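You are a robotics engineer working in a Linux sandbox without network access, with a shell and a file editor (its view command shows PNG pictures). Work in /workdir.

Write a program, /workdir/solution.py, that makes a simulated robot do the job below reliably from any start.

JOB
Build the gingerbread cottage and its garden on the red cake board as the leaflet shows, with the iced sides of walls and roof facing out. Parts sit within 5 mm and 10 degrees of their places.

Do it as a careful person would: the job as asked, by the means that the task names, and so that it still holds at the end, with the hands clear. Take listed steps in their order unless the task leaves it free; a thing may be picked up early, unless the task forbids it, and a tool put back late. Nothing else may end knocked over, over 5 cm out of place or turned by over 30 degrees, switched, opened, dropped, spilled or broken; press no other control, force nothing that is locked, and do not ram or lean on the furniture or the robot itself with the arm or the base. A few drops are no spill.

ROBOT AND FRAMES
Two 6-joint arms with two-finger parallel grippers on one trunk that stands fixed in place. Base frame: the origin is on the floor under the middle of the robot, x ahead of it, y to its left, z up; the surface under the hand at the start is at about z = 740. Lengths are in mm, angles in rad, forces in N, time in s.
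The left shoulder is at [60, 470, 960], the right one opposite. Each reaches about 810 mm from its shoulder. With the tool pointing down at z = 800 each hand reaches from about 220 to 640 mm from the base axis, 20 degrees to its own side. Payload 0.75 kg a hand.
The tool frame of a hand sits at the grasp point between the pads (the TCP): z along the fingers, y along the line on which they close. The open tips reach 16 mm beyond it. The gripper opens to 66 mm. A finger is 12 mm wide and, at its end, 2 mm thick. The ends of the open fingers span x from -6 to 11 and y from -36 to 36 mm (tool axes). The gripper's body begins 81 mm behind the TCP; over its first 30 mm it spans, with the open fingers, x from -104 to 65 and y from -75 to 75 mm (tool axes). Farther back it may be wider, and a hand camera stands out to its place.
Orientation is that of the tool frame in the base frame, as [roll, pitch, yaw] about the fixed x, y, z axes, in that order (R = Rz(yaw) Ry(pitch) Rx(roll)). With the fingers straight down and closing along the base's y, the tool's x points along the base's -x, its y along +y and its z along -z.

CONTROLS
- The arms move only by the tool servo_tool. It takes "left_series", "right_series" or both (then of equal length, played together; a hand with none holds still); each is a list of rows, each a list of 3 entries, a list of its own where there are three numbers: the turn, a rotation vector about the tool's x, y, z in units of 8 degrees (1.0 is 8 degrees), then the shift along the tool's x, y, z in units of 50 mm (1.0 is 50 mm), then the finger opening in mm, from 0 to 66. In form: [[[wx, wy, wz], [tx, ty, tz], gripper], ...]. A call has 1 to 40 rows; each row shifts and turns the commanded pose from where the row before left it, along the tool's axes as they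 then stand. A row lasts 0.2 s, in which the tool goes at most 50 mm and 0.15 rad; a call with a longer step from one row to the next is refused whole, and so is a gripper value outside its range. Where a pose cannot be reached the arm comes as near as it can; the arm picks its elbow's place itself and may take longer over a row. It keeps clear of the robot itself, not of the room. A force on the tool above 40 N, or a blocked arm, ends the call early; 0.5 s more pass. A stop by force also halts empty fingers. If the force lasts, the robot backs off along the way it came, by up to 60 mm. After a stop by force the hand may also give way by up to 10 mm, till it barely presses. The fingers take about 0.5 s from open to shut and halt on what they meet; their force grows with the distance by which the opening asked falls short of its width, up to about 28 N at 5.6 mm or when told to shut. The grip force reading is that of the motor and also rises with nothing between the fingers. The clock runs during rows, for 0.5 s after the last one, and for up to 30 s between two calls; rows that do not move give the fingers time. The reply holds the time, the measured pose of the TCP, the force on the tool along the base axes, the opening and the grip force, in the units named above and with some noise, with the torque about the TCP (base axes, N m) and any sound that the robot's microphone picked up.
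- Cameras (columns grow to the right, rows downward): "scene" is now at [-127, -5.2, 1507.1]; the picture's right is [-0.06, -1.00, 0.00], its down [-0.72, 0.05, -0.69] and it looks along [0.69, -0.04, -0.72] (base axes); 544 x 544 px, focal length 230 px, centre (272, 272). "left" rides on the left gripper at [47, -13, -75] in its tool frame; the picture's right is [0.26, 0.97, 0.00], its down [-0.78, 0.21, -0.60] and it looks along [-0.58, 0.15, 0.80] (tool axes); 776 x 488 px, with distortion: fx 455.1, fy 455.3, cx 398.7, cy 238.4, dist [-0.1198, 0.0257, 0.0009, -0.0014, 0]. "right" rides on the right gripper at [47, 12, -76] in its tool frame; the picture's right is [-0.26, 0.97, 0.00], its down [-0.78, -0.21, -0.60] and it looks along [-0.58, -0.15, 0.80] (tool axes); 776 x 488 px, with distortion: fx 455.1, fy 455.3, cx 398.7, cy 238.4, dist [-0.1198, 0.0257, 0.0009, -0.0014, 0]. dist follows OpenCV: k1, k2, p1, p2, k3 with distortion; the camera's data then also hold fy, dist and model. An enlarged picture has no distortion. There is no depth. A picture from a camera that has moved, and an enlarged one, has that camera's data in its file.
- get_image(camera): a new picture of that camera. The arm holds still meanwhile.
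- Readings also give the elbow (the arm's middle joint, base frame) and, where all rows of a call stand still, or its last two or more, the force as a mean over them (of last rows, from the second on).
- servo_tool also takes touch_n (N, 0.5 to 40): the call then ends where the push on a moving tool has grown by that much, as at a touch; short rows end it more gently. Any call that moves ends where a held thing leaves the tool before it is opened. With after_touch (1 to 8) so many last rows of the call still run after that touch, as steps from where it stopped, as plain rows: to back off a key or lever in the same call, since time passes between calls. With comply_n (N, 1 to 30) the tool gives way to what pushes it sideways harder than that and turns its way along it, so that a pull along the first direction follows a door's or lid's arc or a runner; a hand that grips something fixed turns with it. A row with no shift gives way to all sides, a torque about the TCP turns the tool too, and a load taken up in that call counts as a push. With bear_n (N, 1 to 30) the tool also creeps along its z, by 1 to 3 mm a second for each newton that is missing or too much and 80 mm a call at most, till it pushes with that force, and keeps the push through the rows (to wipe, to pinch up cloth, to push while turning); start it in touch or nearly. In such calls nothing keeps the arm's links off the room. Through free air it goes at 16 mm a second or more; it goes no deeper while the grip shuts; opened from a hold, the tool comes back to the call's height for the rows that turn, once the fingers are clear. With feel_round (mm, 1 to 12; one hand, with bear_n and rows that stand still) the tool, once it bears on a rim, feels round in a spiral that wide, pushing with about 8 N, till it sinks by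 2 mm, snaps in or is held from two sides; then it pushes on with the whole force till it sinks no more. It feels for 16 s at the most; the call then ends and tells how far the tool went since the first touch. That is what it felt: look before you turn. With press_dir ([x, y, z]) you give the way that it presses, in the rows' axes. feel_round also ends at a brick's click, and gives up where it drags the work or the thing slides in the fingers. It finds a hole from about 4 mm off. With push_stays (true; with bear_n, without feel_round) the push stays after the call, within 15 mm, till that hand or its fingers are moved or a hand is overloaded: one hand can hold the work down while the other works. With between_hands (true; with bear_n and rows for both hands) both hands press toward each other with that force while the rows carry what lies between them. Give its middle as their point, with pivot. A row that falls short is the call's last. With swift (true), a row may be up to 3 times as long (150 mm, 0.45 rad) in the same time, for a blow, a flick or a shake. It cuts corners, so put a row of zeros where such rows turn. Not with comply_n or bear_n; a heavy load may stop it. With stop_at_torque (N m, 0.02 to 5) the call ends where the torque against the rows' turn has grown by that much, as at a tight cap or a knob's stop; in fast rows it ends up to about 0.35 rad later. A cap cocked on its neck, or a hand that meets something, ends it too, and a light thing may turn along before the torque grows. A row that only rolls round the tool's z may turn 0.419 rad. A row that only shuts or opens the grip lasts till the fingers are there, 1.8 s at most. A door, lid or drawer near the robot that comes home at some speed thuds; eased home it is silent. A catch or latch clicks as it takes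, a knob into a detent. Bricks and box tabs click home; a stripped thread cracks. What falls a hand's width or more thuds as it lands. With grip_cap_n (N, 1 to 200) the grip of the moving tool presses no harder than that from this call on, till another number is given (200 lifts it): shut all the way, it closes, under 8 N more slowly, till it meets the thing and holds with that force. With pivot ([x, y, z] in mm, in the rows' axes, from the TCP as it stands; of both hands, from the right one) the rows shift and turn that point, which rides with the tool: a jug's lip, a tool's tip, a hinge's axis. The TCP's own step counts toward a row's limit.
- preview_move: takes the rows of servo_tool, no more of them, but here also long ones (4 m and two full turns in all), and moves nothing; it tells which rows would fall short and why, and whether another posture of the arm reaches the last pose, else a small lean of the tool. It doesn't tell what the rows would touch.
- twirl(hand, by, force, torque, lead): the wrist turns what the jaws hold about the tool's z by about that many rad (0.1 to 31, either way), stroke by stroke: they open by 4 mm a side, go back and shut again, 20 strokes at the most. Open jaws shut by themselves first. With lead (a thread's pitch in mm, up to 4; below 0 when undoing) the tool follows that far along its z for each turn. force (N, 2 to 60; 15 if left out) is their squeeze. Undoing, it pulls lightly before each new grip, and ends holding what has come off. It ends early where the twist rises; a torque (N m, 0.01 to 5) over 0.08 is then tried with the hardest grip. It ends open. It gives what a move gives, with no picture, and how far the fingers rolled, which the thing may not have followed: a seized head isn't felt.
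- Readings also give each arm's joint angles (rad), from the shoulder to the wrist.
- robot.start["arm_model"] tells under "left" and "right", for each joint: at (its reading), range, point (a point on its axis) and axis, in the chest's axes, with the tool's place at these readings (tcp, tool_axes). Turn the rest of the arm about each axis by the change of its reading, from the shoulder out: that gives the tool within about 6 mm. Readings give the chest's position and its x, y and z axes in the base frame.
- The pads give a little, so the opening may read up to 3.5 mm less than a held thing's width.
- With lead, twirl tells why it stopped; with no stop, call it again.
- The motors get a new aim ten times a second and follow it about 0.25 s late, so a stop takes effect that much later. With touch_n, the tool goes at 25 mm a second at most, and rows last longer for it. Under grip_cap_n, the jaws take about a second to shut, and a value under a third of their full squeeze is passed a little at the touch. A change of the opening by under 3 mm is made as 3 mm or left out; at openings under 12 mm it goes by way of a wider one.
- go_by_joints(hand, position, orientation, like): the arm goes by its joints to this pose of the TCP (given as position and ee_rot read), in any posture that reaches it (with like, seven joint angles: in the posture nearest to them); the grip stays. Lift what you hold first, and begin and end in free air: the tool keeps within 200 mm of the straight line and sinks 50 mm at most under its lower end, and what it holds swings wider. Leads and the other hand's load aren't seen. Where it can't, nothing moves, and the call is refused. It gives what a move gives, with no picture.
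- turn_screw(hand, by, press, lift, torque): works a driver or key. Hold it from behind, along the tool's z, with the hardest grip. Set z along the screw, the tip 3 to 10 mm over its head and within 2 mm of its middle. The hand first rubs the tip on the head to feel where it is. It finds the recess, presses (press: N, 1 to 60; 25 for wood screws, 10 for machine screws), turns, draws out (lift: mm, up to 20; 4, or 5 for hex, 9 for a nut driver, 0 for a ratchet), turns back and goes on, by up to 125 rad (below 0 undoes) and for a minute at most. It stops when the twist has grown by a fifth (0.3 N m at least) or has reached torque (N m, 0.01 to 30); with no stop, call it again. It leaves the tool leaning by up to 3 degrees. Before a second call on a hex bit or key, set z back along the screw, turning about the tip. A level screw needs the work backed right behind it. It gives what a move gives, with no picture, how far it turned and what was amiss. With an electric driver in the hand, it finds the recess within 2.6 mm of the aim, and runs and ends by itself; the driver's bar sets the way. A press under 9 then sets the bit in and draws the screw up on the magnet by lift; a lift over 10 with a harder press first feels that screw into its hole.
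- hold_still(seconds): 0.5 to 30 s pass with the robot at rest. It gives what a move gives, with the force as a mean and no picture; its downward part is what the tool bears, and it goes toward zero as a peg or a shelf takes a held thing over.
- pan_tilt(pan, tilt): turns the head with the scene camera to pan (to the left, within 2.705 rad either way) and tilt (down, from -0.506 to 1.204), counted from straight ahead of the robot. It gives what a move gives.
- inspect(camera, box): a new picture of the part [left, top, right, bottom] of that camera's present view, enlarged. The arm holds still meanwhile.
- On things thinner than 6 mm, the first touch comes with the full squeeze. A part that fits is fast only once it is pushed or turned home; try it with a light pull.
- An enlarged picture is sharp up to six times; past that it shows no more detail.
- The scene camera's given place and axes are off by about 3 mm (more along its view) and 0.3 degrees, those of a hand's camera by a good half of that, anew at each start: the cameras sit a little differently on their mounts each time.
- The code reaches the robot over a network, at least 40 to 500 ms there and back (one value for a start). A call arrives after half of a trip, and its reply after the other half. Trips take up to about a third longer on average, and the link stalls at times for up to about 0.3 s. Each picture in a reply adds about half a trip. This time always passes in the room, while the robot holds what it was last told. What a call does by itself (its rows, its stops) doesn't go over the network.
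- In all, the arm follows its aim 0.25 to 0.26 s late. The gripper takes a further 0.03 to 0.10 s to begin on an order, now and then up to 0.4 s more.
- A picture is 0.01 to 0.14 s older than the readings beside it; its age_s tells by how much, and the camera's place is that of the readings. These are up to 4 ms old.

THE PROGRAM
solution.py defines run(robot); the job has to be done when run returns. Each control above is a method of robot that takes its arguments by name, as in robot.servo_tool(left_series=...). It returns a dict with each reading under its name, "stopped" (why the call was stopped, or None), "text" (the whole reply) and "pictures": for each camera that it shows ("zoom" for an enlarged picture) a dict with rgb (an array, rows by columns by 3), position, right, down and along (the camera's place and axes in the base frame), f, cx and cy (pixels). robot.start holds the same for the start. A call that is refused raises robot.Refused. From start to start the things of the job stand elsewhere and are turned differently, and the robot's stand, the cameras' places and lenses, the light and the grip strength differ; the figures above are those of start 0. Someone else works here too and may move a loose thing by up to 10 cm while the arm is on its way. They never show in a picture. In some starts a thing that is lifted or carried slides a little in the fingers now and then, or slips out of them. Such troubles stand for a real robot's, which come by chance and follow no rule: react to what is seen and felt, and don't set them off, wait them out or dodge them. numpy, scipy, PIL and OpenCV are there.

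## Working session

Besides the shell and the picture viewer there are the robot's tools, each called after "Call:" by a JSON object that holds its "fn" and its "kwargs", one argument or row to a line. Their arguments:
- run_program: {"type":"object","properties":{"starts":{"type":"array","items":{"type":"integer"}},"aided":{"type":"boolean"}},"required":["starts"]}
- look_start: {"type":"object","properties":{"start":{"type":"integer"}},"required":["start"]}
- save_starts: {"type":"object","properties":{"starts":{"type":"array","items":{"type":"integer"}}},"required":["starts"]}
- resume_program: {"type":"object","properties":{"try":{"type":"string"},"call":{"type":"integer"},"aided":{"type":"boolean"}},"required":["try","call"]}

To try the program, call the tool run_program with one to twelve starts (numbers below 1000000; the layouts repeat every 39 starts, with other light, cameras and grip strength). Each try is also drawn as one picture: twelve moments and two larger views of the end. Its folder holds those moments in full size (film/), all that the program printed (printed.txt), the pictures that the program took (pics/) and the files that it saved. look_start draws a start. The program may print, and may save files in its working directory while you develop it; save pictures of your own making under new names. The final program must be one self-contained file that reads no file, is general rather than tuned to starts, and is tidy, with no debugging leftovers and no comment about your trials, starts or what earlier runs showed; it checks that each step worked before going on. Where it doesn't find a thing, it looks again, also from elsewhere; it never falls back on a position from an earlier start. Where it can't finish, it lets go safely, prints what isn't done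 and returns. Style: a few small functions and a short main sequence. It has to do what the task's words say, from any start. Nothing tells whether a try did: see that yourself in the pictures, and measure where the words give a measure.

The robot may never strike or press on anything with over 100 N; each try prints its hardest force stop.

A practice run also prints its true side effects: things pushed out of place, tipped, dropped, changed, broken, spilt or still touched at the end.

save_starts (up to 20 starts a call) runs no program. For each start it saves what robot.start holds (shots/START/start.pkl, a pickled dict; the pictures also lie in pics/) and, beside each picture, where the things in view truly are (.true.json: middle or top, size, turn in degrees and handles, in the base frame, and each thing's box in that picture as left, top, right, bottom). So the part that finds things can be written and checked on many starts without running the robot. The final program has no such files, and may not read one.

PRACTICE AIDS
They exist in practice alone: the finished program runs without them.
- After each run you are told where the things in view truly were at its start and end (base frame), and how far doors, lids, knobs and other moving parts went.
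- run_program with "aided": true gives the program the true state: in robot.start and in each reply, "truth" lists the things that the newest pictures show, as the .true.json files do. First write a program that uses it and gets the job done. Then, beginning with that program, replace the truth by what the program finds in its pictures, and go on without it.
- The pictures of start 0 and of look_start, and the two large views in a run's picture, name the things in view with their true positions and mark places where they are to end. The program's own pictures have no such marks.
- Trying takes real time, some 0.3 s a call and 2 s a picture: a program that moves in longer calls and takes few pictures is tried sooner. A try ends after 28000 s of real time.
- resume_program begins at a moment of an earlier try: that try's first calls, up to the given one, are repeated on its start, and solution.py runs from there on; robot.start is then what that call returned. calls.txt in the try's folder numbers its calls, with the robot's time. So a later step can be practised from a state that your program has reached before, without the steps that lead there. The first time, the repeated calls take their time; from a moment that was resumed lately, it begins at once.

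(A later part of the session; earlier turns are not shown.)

```bash
cd /workdir && cat src/c_vision.py
```

```text
# ---------------------------------------------------------------- the model and its pictures

SURE, DOUBTFUL = 0.52, 0.33


class Body:
    """A thing in the model; local is its pose in its parent's frame."""

    def __init__(self, name, shape=None, parent=None, local=np.eye(4), sharp=True):
        self.name, self.shape, self.parent, self.local, self.sharp = name, shape, parent, local, sharp

    @property
    def pose(self):
        return self.parent.pose @ self.local if self.parent else self.local

    @property
    def centre(self):
        return apply(self.pose, self.shape.middle)

    def put(self, where, parent):
        self.parent, self.local = parent, inv(parent.pose) @ where if parent else where

    def rides_on(self, other):
        return self is other or (self.parent is not None and self.parent.rides_on(other))

    def twists(self):
        """The body's six freedoms in its own frame, as rows of (shift, turn)."""
        return np.diag([1, 1, 1] + [np.radians(1)] * 3)

    def nudge(self, step):
        self.local = self.local @ pose(Rotation.from_rotvec(np.radians(step[3:])).as_matrix(), step[:3])


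def tones(rgb):
    """Brightness and two hues, on a log scale so that their steps ignore the light."""
    mix = np.array([[1, 1, 1], [3, -3, 0], [0, 3, -3]], np.float32) / 3
    return cv2.GaussianBlur(cv2.transform(np.log(rgb + np.float32(25)), mix), (0, 0), 0.9)


def near_clipped(edges, face, near=5.0):
    """Cuts the faces' edges at a plane just ahead of the camera."""
    behind = edges[:, :, 2] < near
    cut = behind[:, 0] != behind[:, 1]
    a, b = edges[cut, 0], edges[cut, 1]
    crossings = a + (b - a) * ((near - a[:, 2]) / (b[:, 2] - a[:, 2]))[:, None]
    stubs = np.stack([np.where(behind[cut, :1], b, a), crossings], 1)
    whole = ~behind.any(1)
    return (np.concatenate([edges[whole], stubs, crossings.reshape(-1, 2, 3)]),
            np.concatenate([face[whole], face[cut], face[cut][::2]]))


def runs(starts, counts):
    """For ranges of integers: which range each member belongs to, and the members."""
    which = np.repeat(np.arange(len(counts)), counts)
    return which, np.arange(len(which)) + (starts - np.cumsum(counts) + counts)[which]


def rasterise(corners, face, planes, width, height):
    """The nearest face at each pixel, as nearness * 2 ** 16 + its number + 1."""
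    (u0, v0), (u1, v1) = corners.transpose(1, 2, 0)
    top, bottom = np.ceil(np.sort([v0, v1], 0) - 0.5).clip(0, height).astype(int)
    edge, row = runs(top, bottom - top)
    column = np.ceil(u0[edge] + (row + 0.5 - v0[edge]) * (u1 - u0)[edge] / (v1 - v0)[edge] - 0.5)
    crossings = np.sort((face[edge] * height + row) * (width + 1) + column.clip(0, width).astype(int))
    line, first = np.divmod(crossings[::2], width + 1)
    span, column = runs(first, crossings[1::2] - crossings[::2])
    face, row = np.divmod(line, height)
    a, b, c = planes[face].T * 1e9
    nearness = (a[span] * column + (a / 2 + b * (row + 0.5) + c)[span]).astype(int)
    keys = np.zeros(height * width, int)
    np.maximum.at(keys, (row * width)[span] + column, (nearness << 16) + (face + 1)[span])
    return keys.reshape(height, width)


class View:
    """A picture together with the body of the camera that took it."""

    def __init__(self, camera, picture):
        self.camera, self.rgb = camera, picture['rgb']
        self.focal, self.centre = picture['f'], np.array([picture['cx'], picture['cy']])
        self.size = np.array(self.rgb.shape[1::-1]) // 8 * 8
        self.rgb = self.rgb[:self.size[1], :self.size[0]]

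    def pixels(self, points):
        local = apply(inv(self.camera.pose), points)
        return local[..., :2] / local[..., 2:] * self.focal + self.centre

    def rays(self, pixels):
        """Directions to these pixels, one unit long along the camera's axis."""
        slopes = (np.asarray(pixels, float) - self.centre) / self.focal
        return np.concatenate([slopes, np.ones_like(slopes[..., :1])], -1) @ self.camera.pose[:3, :3].T

    def spots(self, pixels, depths):
        return self.camera.pose[:3, 3] + self.rays(pixels + 0.5) * depths[pixels[..., 1], pixels[..., 0], None]

    def may_show(self, body):
        corners = self.rays([(0, 0), (self.size[0], 0), self.size, (0, self.size[1])])
        walls = unit(np.cross(corners, np.roll(corners, -1, 0)))
        return (walls @ (body.centre - self.camera.pose[:3, 3])).min() > -body.shape.radius

    def render(self, bodies, scale):
        """The model as this camera sees it: depth keys, and each face's colour and owner."""
        seen_from = inv(self.camera.pose)
        edges, faces, planes, colours, owners = [], [], [], [[WOOD]], [-1]
        for number, body in enumerate(bodies):
            shape, world = body.shape, body.pose
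            local = seen_from @ world
            normals = shape.normals @ local[:3, :3].T
            offsets = (normals * apply(local, shape.anchors)).sum(1)
            front = (offsets < -1e-3)[shape.face]
            edges.append(apply(local, shape.edges[front]))
            faces.append(shape.face[front] + len(owners) - 1)
            planes.append(normals / np.minimum(offsets, -1e-3)[:, None])
            colours.append(shape.colours * (1 - 0.2 * (shape.colour != DARK) * (1 - shape.normals @ world[2, :3]))[:, None])
            owners += [number] * len(normals)
        edges, faces = near_clipped(np.concatenate(edges), np.concatenate(faces))
        focal, (cx, cy) = self.focal / scale, self.centre / scale
        planes = np.concatenate(planes) @ np.array([[1, 0, -cx], [0, 1, -cy], [0, 0, focal]]) / focal
        keys = rasterise(edges[..., :2] / edges[..., 2:] * focal + (cx, cy), faces, planes, *self.size // scale)
        return keys, np.concatenate(colours).astype(np.float32), np.array(owners)

    def depths(self, bodies):
        """At each pixel, how far along the camera's axis the model or else the table lies."""
        falls = -self.rays(np.indices(self.size).T + 0.5)[..., 2].clip(max=-0.01)
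        return np.minimum(1e9 / (self.render(bodies, 1)[0] >> 16).clip(1), (self.camera.pose[2, 3] - TABLE) / falls)


def camera_pose(picture):
    return frame(picture['along'], np.array(picture['right']), picture['position'])


class Camera(Body):
    """Takes enlarged pictures of a ball of space."""

    def __init__(self, robot, name, parent, local):
        super().__init__(name, None, parent, local)
        self.robot, self.whole = robot, View(self, robot.start['pictures'][name])

    def box(self, centre, radius):
        depth = max(apply(inv(self.pose), centre)[2], 1)
        size, half = self.whole.size, max(radius * self.whole.focal / depth, 20)
        half = np.minimum(half * size / size[1], size / 2)
        middle = self.whole.pixels(centre).clip(half, size - half)
        return np.concatenate([middle - half, middle + half])

    def snap(self, centre, radius):
        reply = self.robot.inspect(camera=self.name, box=self.box(centre, radius).tolist())
        return View(self, reply['pictures']['zoom'])

    def foresee(self, centre, radius):
        """The view that snap would give, without its picture."""
        box = self.box(centre, radius)
        zoom = self.whole.size[0] / (box[2] - box[0])
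        cx, cy = (self.whole.centre - box[:2]) * zoom
        return View(self, {'rgb': self.whole.rgb, 'f': self.whole.focal * zoom, 'cx': cx, 'cy': cy})


class Outline:
    """Points on the model's visible edges in one view, to be matched with its picture."""

    def __init__(self, view, bodies, scale, most=260):
        bodies = [body for body in bodies if view.may_show(body)] or bodies
        keys, colours, owners = view.render(bodies, scale // 2)
        size = tuple(view.size // scale)
        drawn = cv2.resize(colours[keys & 0xFFFF], size, interpolation=cv2.INTER_AREA)
        self.drawn = tones(drawn)
        self.real = tones(cv2.resize(view.rgb, size, interpolation=cv2.INTER_AREA))
        nearest = cv2.dilate(keys.astype(float), np.ones((5, 5)))[::2, ::2].astype(int)
        slopes = np.stack(np.gradient(self.drawn, axis=(1, 0)), 2)
        owner = owners[nearest & 0xFFFF]
        on_edge = (slopes ** 2).sum((2, 3)) > 0.05 ** 2
        on_edge &= cv2.morphologyEx((keys & 0xFFFF).astype(np.uint16), cv2.MORPH_GRADIENT,
                                    np.ones((2, 2)))[1::2, 1::2] > 0
        on_edge &= np.array([body.sharp for body in bodies] + [False])[owner]
        on_edge[:4], on_edge[-4:], on_edge[:, :4], on_edge[:, -4:] = False, False, False, False
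        rows, columns = np.nonzero(on_edge)
        crowd = np.bincount(owner[rows, columns], minlength=1)[owner[rows, columns]]
        keep = RANDOM.random(len(rows)) * crowd < most * np.sqrt(crowd / most).clip(1)
        rows, columns = rows[keep], columns[keep]
        self.view, self.bodies, self.scale, self.owner = view, bodies, scale, owner[rows, columns]
        self.spots = np.column_stack([columns, rows]).astype(np.float32)
        self.slopes = slopes[rows, columns]
        self.normals = np.linalg.eigh(self.slopes @ self.slopes.swapaxes(1, 2))[1][..., 1]
        self.depths = 1e9 / (nearest[rows, columns] >> 16)

    def flow(self, free):
        """How far each point moves in the picture for one sigma of each freedom."""
        camera = self.view.camera.pose
        rays = self.view.rays((self.spots + 0.5) * self.scale)
        points, slopes = camera[:3, 3] + rays * self.depths[:, None], rays @ camera[:3, :2]
        columns = []
        for node, sigma in free.items():
            rides = np.array([body.rides_on(node) for body in self.bodies], float)[self.owner]
            rides -= self.view.camera.rides_on(node)
            twists, at = node.twists() * np.array(sigma)[:, None], node.pose
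            motion = twists[:, :3] + np.cross(twists[:, 3:], apply(inv(at), points)[:, None])
            motion = motion @ (at[:3, :3].T @ camera[:3, :3]) * (rides / self.depths)[:, None, None]
            columns.append(motion[..., :2] - motion[..., 2:] * slopes[:, None])
        return np.concatenate(columns, 1) * self.view.focal / self.scale

    def rates(self, free):
        """The part of the flow that goes across the edges."""
        return np.einsum('nkd,nd->nk', self.flow(free), self.normals)

    def profiles(self, image, reach):
        line = self.spots[:, None] + np.arange(-reach, reach + 1, dtype=np.float32)[:, None] * self.normals[:, None]
        return np.diff(cv2.remap(image, line, None, cv2.INTER_LINEAR, borderMode=cv2.BORDER_REPLICATE), axis=1)

    def likeness(self, reach):
        """For each point and each shift across its edge, the match from -1 to 1."""
        if not len(self.spots):
            return np.zeros((0, 2 * reach + 1))
        drawn = self.profiles(self.drawn, 3) * np.hanning(8)[1:-1, None]
        real = np.lib.stride_tricks.sliding_window_view(self.profiles(self.real, reach + 3), 6, 1)
        real = real * np.hanning(8)[1:-1]
        return (2 * np.einsum('nkc,nsck->ns', drawn, real)
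                / ((drawn ** 2).sum((1, 2))[:, None] + (real ** 2).sum((2, 3)) + 0.002))

    def scorer(self, flow):
        """A function that rates many trial steps by the edges that they bring into line."""
        flow = flow.astype(np.float32)
        moving = np.nonzero(abs(flow).max((1, 2)) > 0.02)[0]
        use = moving[::len(moving) // 250 + 1]
        real = np.stack(np.gradient(self.real, axis=(1, 0)), 2).reshape(*self.real.shape[:2], 6)
        real, drawn = np.pad(real, ((1, 1), (1, 1), (0, 0))), self.slopes[use].reshape(-1, 6)
        limit, power = np.array(real.shape[1::-1]) - 1, (drawn ** 2).sum(1) + 0.001

        def score(steps):
            spots = self.spots[use] + np.tensordot(steps.astype(np.float32), flow[use], (1, 1)) + 1.5
            spots = spots.clip(0, limit).astype(int)
            found = real.reshape(-1, 6).take(spots[..., 1] * real.shape[1] + spots[..., 0], 0)
            match = 2 * np.einsum('knc,nc->kn', found, drawn) / (np.einsum('knc,knc->kn', found, found) + power)
            return (match.clip(0) ** 2).sum(1) * len(moving) / max(len(use), 1)
        return score


def rough_step(outlines, free, offset):
    """Searches the freedoms of each body in turn, widely at first and then round the best trials."""
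    step = np.zeros(len(offset))
    flows = [outline.flow(free) for outline in outlines]
    for k in range(len(free)):
        own, scorers = slice(6 * k, 6 * k + 6), []
        for outline, flow in zip(outlines, flows):
            scorers.append(outline.scorer(flow[:, own]))
        best = np.zeros((1, 6))
        for width, count in ((1.2, 700), (0.4, 250), (0.2, 200), (0.1, 150), (0.05, 100)):
            trials = best[np.arange(count) % len(best)]
            trials = np.vstack([best, trials + width * RANDOM.normal(size=(count, 6))])
            merit = sum(score(trials) for score in scorers) - 0.5 * ((trials + offset[own]) ** 2).sum(1)
            best = trials[np.argsort(-merit)[:count // 30]]
        step[own] = best[0]
        for outline, flow in zip(outlines, flows):
            outline.spots = outline.spots + np.tensordot(flow[:, own], best[0], (1, 0)).astype(np.float32)
    return step


def fine_step(outlines, free, offset, reach):
    """Robust least squares on the edges' shifts. Gives the step and each point's match."""
    rates = np.concatenate([o.rates(free) for o in outlines])
    curves = np.concatenate([o.likeness(reach) for o in outlines])
    slack = np.concatenate([0.6 * o.view.focal / o.scale / o.depths for o in outlines])
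    shifts, rows, step = np.arange(-reach, reach + 1), np.arange(len(rates)), np.zeros(len(offset))
    for window in np.hypot.outer(np.geomspace(reach / 1.5, 0.7, 7), slack):
        expected = rates @ step
        peak = (curves - 0.15 * ((shifts[:, None] - expected) / (window + 1)).T ** 2)[:, 1:-1].argmax(1) + 1
        before, match, after = (curves[rows, peak + d] for d in (-1, 0, 1))
        found = shifts[peak] + ((after - before) / (2 * (2 * match - before - after).clip(0.02))).clip(-1, 1)
        match = match * np.exp(-0.5 * ((found - expected) / (1.3 * window)) ** 2)
        weights = (match - 0.3).clip(0) / (1 + slack ** 2 / 2)
        information = rates.T * weights @ rates + np.eye(len(step))
        step = np.linalg.solve(information, rates.T @ (weights * found) - offset)
    return step, match


class Fit:
    """Moves the free bodies, each within its six sigmas, till the model matches the views."""

    def __init__(self, views, bodies, sought, steady={}, rough=(8, 4)):
        self.views, self.free = views, sought | steady
        self.sigmas = np.concatenate(list(self.free.values()))
        self.offset = np.zeros(len(self.sigmas))
        for scale in rough:
            self.advance(rough_step([Outline(v, bodies, scale) for v in views], sought, self.offset))
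        for scale, reach in ((4, 5), (2, 5), (2, 3)):
            outlines = [Outline(v, bodies, scale) for v in views]
            step, self.matches = fine_step(outlines, self.free, self.offset, reach)
            self.advance(step)
        self.matched, self.state = self.matches > 0.55, snapshot(self.free)
        self.owners = np.concatenate([np.array(o.bodies)[o.owner] for o in outlines])
        self.sources = np.concatenate([[o.view] * len(o.owner) for o in outlines])

    def advance(self, step):
        self.offset += step
        for node, part in zip(self.free, (step * self.sigmas).reshape(-1, 6)):
            node.nudge(part)

    def support(self, body):
        """The share of a body's visible edges that the pictures bear out."""
        own = self.owners == body
        return self.matched[own].sum() / (own.sum() + 10)

    def evidence(self, body):
        return (self.matches[self.owners == body] - 0.5).sum()

    def agreement(self, view):
        own = self.sources == view
        return (self.matched[own].sum() + 30) / (own.sum() + 50)

    def trust(self, body):
        return min([self.support(body)] + [self.agreement(view) for view in self.views])


def snapshot(nodes):
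    return {node: dict(vars(node)) for node in nodes}


def restore(state):
    for node, values in state.items():
        vars(node).update(values)
        node.nudge(np.zeros(6))


def careful_fit(views, bodies, sought, subject, steady={}):
    """Fits, and searches again more widely as long as the pictures don't bear the result out."""
    start, fits = snapshot(sought | steady), []
    for width in (1, 2, 3, 4):
        restore(start)
        fits.append(Fit(views, bodies, {node: width * np.array(sigma) for node, sigma in sought.items()}, steady))
        if fits[-1].trust(subject) > SURE:
            break
    best = max(fits, key=lambda fit: fit.trust(subject) + fit.matched.mean() + 0.07 * (fit is fits[0]))
    restore(best.state)
    return best


def colour_map(view, bodies, colour):
    """For each pixel, from -1 to 1, how much better this colour explains it than the model or another colour does."""
    keys, colours, _ = view.render(bodies, 1)
    real, light = tones(view.rgb), view.rgb.mean(2, np.float32, keepdims=True)

    def misfit(paint):
        paint = np.float32(paint)
        return (real - tones(paint * light / paint.mean(-1, keepdims=True)))[..., 1:]

    rivals = {WHITE, WOOD, PINK, PURPLE, YELLOW, RED} - {colour, RED if colour == CHERRY else colour}
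    drawn, own, *others = [misfit(paint) for paint in (colours[keys & 0xFFFF], colour, *rivals)]
    own, *others = norm(np.array([own, drawn, *others]) - np.median(drawn, (0, 1)), axis=3)
    return ((np.min(others, 0) - own) / p('sharp', 0.06)).clip(-1, 1)


def patches(image):
    """The pixels of each patch in a colour map, the largest patch first."""
    mask = cv2.morphologyEx(np.uint8(image > 0.3), cv2.MORPH_OPEN, np.ones((3, 3)))
    count, labels = cv2.connectedComponents(cv2.dilate(mask, np.ones((3, 3))))
    return sorted((np.argwhere(labels == k)[:, ::-1] for k in range(1, count)), key=len, reverse=True)


class Silhouette:
    """Rates poses of a shape's heart by how much of its main colour and of white it covers in the views."""

    def __init__(self, views, bodies, shape):
        points, face = shape.skin
        self.views, self.points, self.normals = views, points - shape.heart, shape.normals[face]
        self.scatter = 8 + shape.radius / 2
        self.white = (shape.colours[face] == WHITE).all(1).astype(int)
        self.maps = [np.stack([colour_map(view, bodies, colour) for colour in (shape.colour, WHITE)]) for view in views]
        self.depths = [view.depths(bodies) for view in views]

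    def cover(self, poses, rigour=1):
        """The rigour tells how much other colours count against a pose."""
        total = 0
        for view, maps, depths in zip(self.views, self.maps, self.depths):
            local = inv(view.camera.pose) @ poses
            points = apply(local, self.points)
            pixels = (points[..., :2] / points[..., 2:] * view.focal + view.centre).clip(0, view.size - 1).astype(int)
            columns, rows = np.moveaxis(pixels, 2, 0)
            facing = (-unit(local[:, None, :3, 3]) @ local[:, :3, :3] @ self.normals.T)[:, 0].clip(0)
            seen = points[..., 2] < depths[rows, columns] + 2
            total += (facing * seen * maps[self.white, rows, columns].clip(-rigour)).mean(1)
        return total

    def guesses(self, spot, count=160):
        """Poses near a spot that cover the colours well, the best first."""
        poses = pose(Rotation.random(20 * count, RANDOM).as_matrix(), spot + RANDOM.normal(size=(20 * count, 3)) * self.scatter)
        poses = poses[np.argsort(-self.cover(poses, 0))[:count]]
        for rigour, reach in ((0.1, 1), (0.4, 0.6), (0.7, 0.3)):
            merits = self.cover(poses, rigour)
            for width in np.geomspace(reach, reach / 4, 50):
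                steps = RANDOM.normal(size=(2, count, 3)) * width * RANDOM.random((2, count, 1))
                trials = poses @ pose(Rotation.from_rotvec(steps[0]).as_matrix(), 12 * steps[1])
                trials[merits < 0.5 * merits.max(), :3, 3] = poses[merits.argmax(), :3, 3]
                rivals = self.cover(trials, rigour)
                poses[rivals > merits], merits = trials[rivals > merits], np.maximum(merits, rivals)
        return poses[np.argsort(-merits)[:(merits > 0.75 * merits.max()).sum() + 1]]
```

```bash
cd /workdir && cat src/d_hand.py src/e_plan.py
```

```text
# ---------------------------------------------------------------- hands

LOWEST = np.array([-2.9, -1.7, 0.52, -2.9, 0.25, -2.9])
HIGHEST = np.array([2.9, 1.18, 2.95, 2.9, 2.08, 2.9])
AT_EASE = np.array([0.3, 0.15, 0.45, 0.3, 0.45, 0.3])
SCATTER = np.array([1.6, 2.5, 3.5, 2, 2.5, 2.3]) / 1000
BIAS_SIGMA = np.array([0.5, 0.6, 0.6, 1.2, 1.2, 1.2])
PAD = np.array([3, 0, 12])
GRIP_FORCE, WIDE_OPEN = 18, 66


def pose_reading(reply, side):
    return pose(Rotation.from_euler('xyz', reply[side + '_ee_rot']).as_matrix(), reply[side + '_position'])


def joint_readings(reply, side):
    """An arm's joint angles, refined by the steadier reading of its tool's position."""
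    joints = np.delete(reply[side + '_joint angles'], 2)
    here, *beside = tool_pose(side, joints + np.eye(7, 6, -1) / 1000)[:, :3, 3]
    return joints + np.linalg.pinv((beside - here).T) @ (reply[side + '_position'] - here) / 1000


class Hand(Body):
    """An arm's tool. Its true joint angles are the readings plus a bias that is found by sight."""

    def __init__(self, robot, side):
        super().__init__(side, palm_shape(side), sharp=False)
        self.robot, self.side, self.other = robot, side, None
        self.load, self.hold = None, None
        self.bias, self.doubt = np.zeros(6), 3.0
        self.fingers = [Body('finger', shape, self, sharp=not root)
                        for sign in (1, -1) for root, shape in enumerate(finger_shapes(sign))]
        self.limbs = [Body('limb', Shape(box(-25, x, -25, 25, -20, 320, DARK), 12), sharp=False) for x in (80, 25)]
        self.pinch = Body('pinch', None, self, shift(*PAD))
        mount = inv(pose_reading(robot.start, side)) @ camera_pose(robot.start['pictures'][side])
        self.camera = Camera(robot, side, self, mount)
        self.read(robot.start)
        self.aim, self.lead, self.jaws = self.joints, np.zeros(6), WIDE_OPEN

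    def read(self, reply):
        self.joints, self.opening = joint_readings(reply, self.side), reply[self.side + '_opening']
        self.show(self.angles, self.opening)

    @property
    def angles(self):
        return self.joints + self.bias

    def show(self, angles, opening):
        """Sets the model of the arm to these true angles and this opening."""
        self.limbs[0].local, self.limbs[1].local, self.local = links(self.side, angles)
        for finger, sign in zip(self.fingers, (1, 1, -1, -1)):
            finger.local = shift(y=sign * opening / 2)

    def pieces(self):
        return [self] + self.fingers + self.limbs

    def twists(self):
        steps = inv(self.local) @ tool_pose(self.side, self.angles + np.eye(6) * np.radians(0.01))
        return 100 * np.hstack([steps[:, :3, 3], rotation_vector(steps)])

    def nudge(self, step):
        self.bias = self.bias + np.radians(step)
        self.show(self.angles, self.opening)

    @cached_property
    def feelers(self):
        """Points on the shut gripper, densest at its tips, and the side to which each opens."""
        finger = np.vstack([body.shape.cloud for body in self.fingers[:2]])
        finger = np.vstack([thinned(finger[finger[:, 2] > -12], 4), thinned(finger[finger[:, 2] <= -12], 10)])
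        groups = [finger, finger * (1, -1, 1), thinned(self.shape.cloud, 18)]
        points, sides = np.vstack(groups), np.repeat([Y, -Y, 0 * Y], [len(group) for group in groups], 0)
        order = np.argsort(-points[:, 2])
        return points[order], sides[order]

    def hull(self, tools, openings, share=slice(None)):
        """The gripper's points at these tool poses, from the tips back, and the margin that each has to keep."""
        points, sides = self.feelers[0][share], self.feelers[1][share]
        return apply(tools, points + np.multiply.outer(openings, sides) / 2), 0.08 * norm(points - PAD, axis=1)

    def angles_for(self, tools):
        angles = joints_for(self.side, tools)
        if np.isnan(angles).any():
            raise Setback(f'too far for the {self.side} arm')
        return angles

    def strain(self, tools):
        """How hard each tool pose is on the joints; infinite where the arm can't take it."""
        joints = joints_for(self.side, tools) - self.bias
        slack = np.minimum(joints - LOWEST, HIGHEST - joints) / AT_EASE
        return np.where((slack > 0).all(-1), ((1 - slack).clip(0) ** 2).sum(-1), np.inf)

    def play(self, aims):
        """Commands these joint angles, one a row."""
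        poses = tool_pose(self.side, np.array([self.aim, *aims]))
        steps = inv(poses[:-1]) @ poses[1:]
        rows = [[spin.tolist(), move.tolist(), float(self.jaws)]
                for spin, move in zip(rotation_vector(steps) / np.radians(8), steps[:, :3, 3] / 50)]
        self.aim = aims[-1]
        for first in range(0, len(rows), 40):
            reply = self.robot.servo_tool(**{self.side + '_series': rows[first:first + 40]}, grip_cap_n=GRIP_FORCE)
            self.read(reply)
            self.other.read(reply)
            if reply['stopped'] or 'out of reach' in reply['text']:
                self.aim, self.lead = self.joints, np.zeros(6)
                raise Setback(reply['stopped'] or f'the {self.side} arm fell short')

    def follow(self, path, pace):
        """Goes along true joint angles at pace mm a row. Each joint's aim leads it by the play of its friction."""
        aims = [self.aim]
        for step in np.diff([self.angles, *path], axis=0):
            reach = norm((apply(tool_pose(self.side, aims[-1]), -HAND * Z) - SHOULDER[self.side])[:2])
            lead = np.array([4.2, max(0.026 * reach, 8), 5.8, 2, 1, 5]) / 1000
            lead = (self.lead * (step != 0) + 10 * step).clip(-lead, lead)
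            aims.append(aims[-1] + step + lead - self.lead)
            self.lead = lead
        poses = tool_pose(self.side, np.array(aims))
        distances, degrees = gap(poses[:-1], poses[1:])
        progress = np.cumsum([0, *np.maximum(distances, 6 * degrees) / pace])
        self.doubt = max(self.doubt, min(self.doubt + progress[-1] * pace / 250, 1))
        count = int(progress[-1] + min(progress[-1], 3)) + 1
        speeds = np.minimum(np.minimum(np.arange(count) + 1, count - np.arange(count)), 3)
        rows = np.cumsum([*speeds, 0]) / speeds.sum() * progress[-1]
        self.play(np.column_stack([np.interp(rows, progress, joint) for joint in np.transpose(aims)]))

    def steer(self, target, pace=10):
        """Goes straight to a true tool pose."""
        distance, degrees = gap(self.pose, target)
        path = self.angles_for(straight(self.pose, target, int(distance / 8 + degrees / 2) + 2))
        if abs(np.diff(path, axis=0)).max() > 0.5:
            raise Setback(f'the {self.side} arm has no straight way')
        self.follow(path[1:], pace)

    def home_in(self, target, points=PAD[None], lax=0 * Z):
        """Brings these points of the tool exactly to a pose, less so along the lax direction.

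        The last millimetres are made with as few joints as will do, since each adds its scatter.
        """
        if gap(self.pose, target)[0] > 6:
            self.steer(target)
        choices = np.array(list(itertools.product((0, 1), repeat=6)))
        for _ in range(4):
            tools = tool_pose(self.side, self.angles + np.eye(7, 6, -1) * SCATTER)
            offsets = (apply(tools, points) - apply(target, points)) @ (np.eye(3) - 0.7 * np.outer(lax, lax))
            error, *beside = np.hstack([offsets.reshape(7, -1) / len(points) ** 0.5, 30 * rotation_vector(inv(target) @ tools)])
            rates = (beside - error) * choices[..., None]
            steps = -np.linalg.solve(rates @ rates.swapaxes(1, 2) + 0.003 * np.eye(6), (rates @ error)[..., None])
            left = ((error + (steps * rates).sum(1)) ** 2).sum(1) + (rates ** 2).sum((1, 2))
            if left.min() > left[0] - 0.25:
                break
            self.follow([self.angles + steps[left.argmin(), :, 0] * SCATTER], 12)

    def grip(self, opening):
        if opening != self.jaws:
            self.jaws = opening
            self.play([self.aim] * (2 if opening else 6))


# ---------------------------------------------------------------- parts and their grasps

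Hold = namedtuple('Hold', 'hand tool width opening')
Plan = namedtuple('Plan', 'cost hold meeting taker', defaults=(None, None, None))
STANDOFF, LIFT, HOVER = 55, 45, 30
DETOUR = 3


class Grasps(namedtuple('Grasps', 'tools widths openings flaws')):
    """Tool poses in a part's frame, with the part's width there, the opening to come with, and a cost."""

    def hold(self, hand, k):
        return Hold(hand, self.tools[k], self.widths[k], self.openings[k])


def alike_grasps(tools, width, gape, flaws):
    return Grasps(tools, *np.broadcast_arrays(width, width + gape, flaws + np.zeros(len(tools))))


def joined(*grasps):
    return Grasps(*map(np.concatenate, zip(*grasps)))


def pinches(shape, spots, closing, width, flaws=0.0, rolls=(0,), gape=16):
    """Pinches at these spots of a part, from all sides."""
    leans = turn(closing, np.arange(0, 360, 15))[:, None] @ frame(-Z, np.cross(Z, closing)) @ turn(Z, rolls)
    leans = leans.reshape(-1, 4, 4) @ shift(*-PAD)
    tools = np.concatenate([shift(*spot) @ leans for spot in spots])
    flaws = np.repeat(flaws + norm(np.array(spots) - shape.middle, axis=1) / 80, len(leans))
    x, y, z = abs(apply(inv(tools), thinned(shape.cloud, 4)) - PAD + 90 * Z).transpose(2, 0, 1)
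    between = (x < 38 - z / 3) & (z < 96)
    fits = np.where(between, (z > 62) & (y < width / 2 + 1.2), z > 26).all(1)
    return alike_grasps(tools[fits], width, gape, flaws[fits])


def edge_pinches(x, heights, width, gape):
    """Pinches across the edges of a cookie, for when it lies flat."""
    tools = [turn(Z, side) @ shift(across, 2.3 - 5 * np.sin(np.radians(abs(lean))), z) @ turn(X, lean)
             @ frame(Y, up * Z) @ shift(-PAD[0], 0, -16)
             for side, across, z, lean, up in itertools.product((0, 180), {x, -x}, heights, range(-30, 31, 15), (1, -1))]
    return alike_grasps(np.array(tools), width, gape, 5)


def cookie_grasps(shape, *edges):
    spots, inset = insets([loop[:, ::2] for loop in shape.faces[0][0]], 1)
    rings = [thinned(spots[abs(inset - depth) < 0.6], 3 + shape.radius / 5) for depth in (5, 9, 14, 20)]
    return joined(edge_pinches(*edges), *[pinches(shape, np.insert(ring, 1, 0, 1), Y, 6, flaw, rolls=(0, 180))
                                          for ring, flaw in zip(rings, (1.2, 0.5, 0.15, 0)) if len(ring)])


def chimney_grasps(shape):
    spots = np.array([(0, 0, 20), (0, 0, 25), (6, 0, 24), (-6, 0, 24)])
    return joined(pinches(shape, spots, Y, 25), pinches(shape, spots[:, [1, 0, 2]], X, 31))


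def lollipop_grasps(shape):
    ball = [pinches(shape, [52.5 * Z], unit(Y + slant * Z), 21, abs(slant), gape=gape)
            for slant, gape in ((0, 16), (0, 7), (0.4, 12), (-0.4, 12))]
    return joined(*ball, pinches(shape, [24 * Z, 33 * Z], Y, 5, 0.5, gape=11))


def gumdrop_grasps(shape):
    spots, flaws = np.outer([5, 9, 11.5, 14], Z), np.array([0.4, 0, 0.1, 0.6])
    return joined(pinches(shape, spots, Y, 17.5, flaws), pinches(shape, spots, Y, 17.5, flaws + 0.6, gape=7))


def handles(places, width):
    """Pinches from above on what stands at these places of a plate."""
    leans = (turn(X, [-10, 0, 10])[:, None] @ turn(Y, [-20, -10, 0, 10, 20])).reshape(-1, 1, 4, 4) @ turn(Z, [0, 180])
    leans = shift(z=5) @ leans.reshape(-1, 4, 4) @ frame(-Z, X) @ shift(*-PAD)
    tools = np.concatenate([place @ leans for place in places])
    return alike_grasps(tools, width, 16, 10 * (1 + tools[:, 2, 2]))


class Site(Body):
    """Where a part can be put: the length, direction and play of the way in, and the parts that bear it there."""

    def __init__(self, plate, local, stroke, way_out=Z, play=1.3, bearers=()):
        super().__init__('site', None, plate, local)
        self.stroke, self.way_out, self.play, self.bearers = stroke, way_out, play, bearers

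    def seat(self, height=0):
        """The part's pose at this height over its seat, which moves along with the bearers."""
        offsets = [body.centre - apply(body.site.pose, body.shape.middle) for body in self.bearers]
        return shift(*np.mean(offsets or [0 * Z], 0)) @ self.pose @ shift(*height * self.way_out)


class Part(Body):
    """A part with its site, holders where it can change hands, and the turns that leave it alike."""

    def __init__(self, name, shape, grasps, site, stopovers=(), alike=1, leeway=(1.5, 1.5, 1, 2, 2, 2)):
        super().__init__(name, shape)
        self.grasps, self.site, self.stopovers, self.leeway = grasps, site, stopovers, leeway
        self.turns, self.is_round = turn(Z, np.arange(alike) * 360 / alike), alike > 2


# ---------------------------------------------------------------- planning

class Obstacles:
    def __init__(self, bodies):
        points = np.concatenate([apply(body.pose, body.shape.cloud) for body in bodies])
        self.tree = cKDTree(points, 32, balanced_tree=False)

    def room(self, points, margins, most=12):
        """The least room, up to the most that matters, that sets of points have beyond their margins."""
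        distances = self.tree.query(points, eps=0.1, distance_upper_bound=most + np.max(margins))[0]
        return (np.minimum(distances, points[..., 2] - TABLE) - margins).min(-1).clip(max=most)


def crowding(room, least):
    return np.where(room > least, 1.5 * (1 - room / 12) ** 2, np.inf)


def access(hand, poses, grasps, way_out, obstacles, least=2.5):
    """For each pose of a part and each grasp, the cost of getting the fingers there and of taking the way out."""
    tools = shift(*3 * unit(way_out)) @ poses[:, None] @ grasps.tools
    costs = np.max([hand.strain(t) for t in (tools, tools @ shift(z=-STANDOFF), shift(*way_out) @ tools)], 0)
    rooms = np.full((2,) + costs.shape, 12.0)
    stations = [(0, tools, grasps.widths), (0, tools, grasps.openings),
                (1, tools @ shift(z=-25), grasps.openings), (1, shift(*20 * unit(way_out)) @ tools, grasps.widths)]
    for share in (slice(0, 24), slice(24, None, 9), slice(25, None, 2)):
        for k, station, openings in stations:
            live = np.nonzero(np.isfinite(costs) & (rooms.min(0) > least))
            room = obstacles.room(*hand.hull(station[live], openings[live[1]], share))
            rooms[k][live] = np.minimum(rooms[k][live], room)
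    return costs + crowding(rooms, least).mean(0) + grasps.flaws


def favoured(costs, count):
    """Draws indices, those with low costs most often."""
    odds = np.exp((costs.min() - costs) / 0.5)
    return RANDOM.choice(len(costs), count, p=odds / odds.sum())


def cheapest(plans):
    return min(plans, key=lambda plan: plan.cost)


class Planner:
    """Finds the holds by which a part gets to a site: one hold, or several with hand-overs between."""

    def __init__(self, part, site, hands, obstacles, meeting):
        self.part, self.site, self.hands, self.obstacles, self.meeting = part, site, hands, obstacles, meeting

    def seating(self, hand, grasps, least=2.5):
        seat = self.site.seat()
        way_out = (self.site.seat(self.site.stroke + HOVER) - seat)[:3, 3]
        return access(hand, seat @ self.part.turns, grasps, way_out, self.obstacles, least)

    @cached_property
    def endings(self):
        return {hand: self.seating(hand, self.part.grasps).min(0) for hand in self.hands}

    def from_rest(self, where, way_out):
        options, grasps = [], self.part.grasps
        for hand in self.hands:
            costs = access(hand, where @ self.part.turns, grasps, way_out, self.obstacles)
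            starts = grasps._replace(tools=self.part.turns[costs.argmin(0)] @ grasps.tools, flaws=costs.min(0))
            options.append((hand, starts, starts.flaws + self.endings[hand]))
        return self.best(options)

    def from_hold(self, hand):
        """A plan from a hand's present hold. Where it has no hand-over, its tool is turned to suit the seat."""
        tool, width = inv(self.part.pose) @ hand.pose, hand.hold.width
        start = alike_grasps(tool[None], width, hand.hold.opening - width, 0)
        costs = self.seating(hand, start, least=1.2)
        return self.best([(hand, start._replace(tools=self.part.turns[costs.argmin()] @ start.tools), costs.min(0))])

    def best(self, options):
        plans = [Plan(direct.min(), starts.hold(hand, direct.argmin())) for hand, starts, direct in options]
        for count, (hand, starts, _) in itertools.product((1, 2), options):
            if cheapest(plans).cost > DETOUR * count + starts.flaws.min() + 1:
                plans.append(self.relay(hand, starts, count))
        return cheapest(plans)

    def relay(self, hand, starts, count, tries=2500):
        """The best of many random chains of holds with this many hand-overs."""
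        grasps, hands, best = self.part.grasps, [hand, hand.other, hand][:count + 1], Plan(np.inf)
        stages = [starts] + [grasps] * (count - 1) + [grasps._replace(flaws=self.endings[hands[-1]])]
        if not all(np.isfinite(stage.flaws).any() for stage in stages):
            return best
        for k, stage in enumerate(stages):
            picks = favoured(stage.flaws, tries)
            stages[k] = Grasps(*(column[picks] for column in stage))
            stages[k].tools[:] = RANDOM.choice(self.part.turns if k else [np.eye(4)], tries) @ stages[k].tools
        meetings, strains = zip(*[self.meet(hands[k], inv(stages[k].tools) @ stages[k + 1].tools) for k in range(count)])
        costs = DETOUR * count + sum(strains) + sum(stage.flaws for stage in stages)
        for n in np.argsort(costs)[:700]:
            if costs[n] + 0.3 >= best.cost:
                break
            holds = [stage.hold(hand, n) for stage, hand in zip(stages, hands)]
            cost = costs[n] + sum(self.closeness(meetings[k][n], *holds[k:k + 2]) for k in range(count))
            best = cheapest([best, Plan(cost, holds[0], meetings[0][n], holds[1])])
        return best

    def meet(self, giver, offsets):
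        """For each offset from the giving to the taking tool, an easy and low pose of the giver, and its cost."""
        places = self.meeting + RANDOM.uniform((-30, -60, 0), (40, 60, 120), (4000, 3)) + self.part.shape.radius * Z
        pool = pose(Rotation.random(len(places), RANDOM).as_matrix(), places)
        own = giver.strain(pool) + (pool[:, 2, 2] + 0.4).clip(0) + (places[:, 2] - places[:, 2].min()) / 150
        choices = favoured(own, (len(offsets), 30))
        takers = pool[choices] @ offsets[:, None]
        strain = np.maximum(giver.other.strain(takers), giver.other.strain(takers @ shift(z=-STANDOFF)))
        strain += own[choices] + (takers[..., 2, 2] + 0.4).clip(0) + 3 * (offsets[:, None, 2, 2] - 0.2).clip(0)
        return pool[choices[np.arange(len(offsets)), strain.argmin(1)]], strain.min(1)

    def closeness(self, meeting, giver, taker):
        """The cost of two grippers' nearness to each other and to other things at a hand-over."""
        where = meeting @ inv(giver.tool)
        given, margins = giver.hand.hull(meeting, (giver.width + giver.opening) / 2)
        taken, _ = taker.hand.hull(where @ taker.tool, (taker.width + taker.opening) / 2)
        room = (cKDTree(given).query(taken, distance_upper_bound=30)[0] - margins).min().clip(max=12)
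        if room > 4 and self.obstacles.room(np.stack([given, taken]), margins + 15).min() > 0:
            return crowding(min(room, self.obstacles.room(apply(where, self.part.shape.cloud[::5]), 12)), 4)
        return np.inf


def sweep(corners):
    """Closely spaced joint angles along a path through these corners."""
    levers = np.array([600, 600, 450, 250, 250, 150])
    return np.concatenate([np.linspace(a, b, int(norm((b - a) * levers) / 15) + 2)[1:]
                           for a, b in zip(corners, corners[1:])])


def route(hand, goal, obstacles):
    """A path to these true joint angles that keeps the gripper, the forearm and the load clear."""
    points, margins = hand.hull(np.eye(4), hand.opening)
    if hand.load:
        load = apply(inv(hand.pose) @ hand.load.pose, thinned(hand.load.shape.cloud, 7))
        points, margins = np.vstack([points, load]), np.append(margins, np.full(len(load), 2))
    bone = np.outer(np.linspace(0, FOREARM, 9), Z)
    margins = np.append(margins, np.full(len(bone), 30))

    def room(angles):
        _, fore, tool = links(hand.side, angles)
        return obstacles.room(np.vstack([apply(tool, points), apply(fore, bone)]), margins, 26)

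    start, at_start, at_goal = hand.angles, room(hand.angles), room(goal)
    for attempt in range(400):
        lifts = RANDOM.uniform(0, min(0.05 * attempt, 0.7), (2, 1)) * np.eye(6)[1]
        vias = np.array([start, goal]) - lifts + RANDOM.normal(size=(2, 6)) * (attempt > 12) * RANDOM.uniform(0, 0.3)
        path = sweep([start, *vias.clip(np.minimum(LOWEST, goal), np.maximum(HIGHEST, goal)), goal])
        steps = np.arange(len(path))
        need = np.minimum(at_start - 4 + 2 * steps, at_goal - 4 + 2 * steps[::-1]).clip(max=25 - attempt / 30)
        if all(room(path[k]) >= need[k] for k in RANDOM.permutation(steps)):
            return path
    raise Setback(f'no free way for the {hand.side} arm')
```

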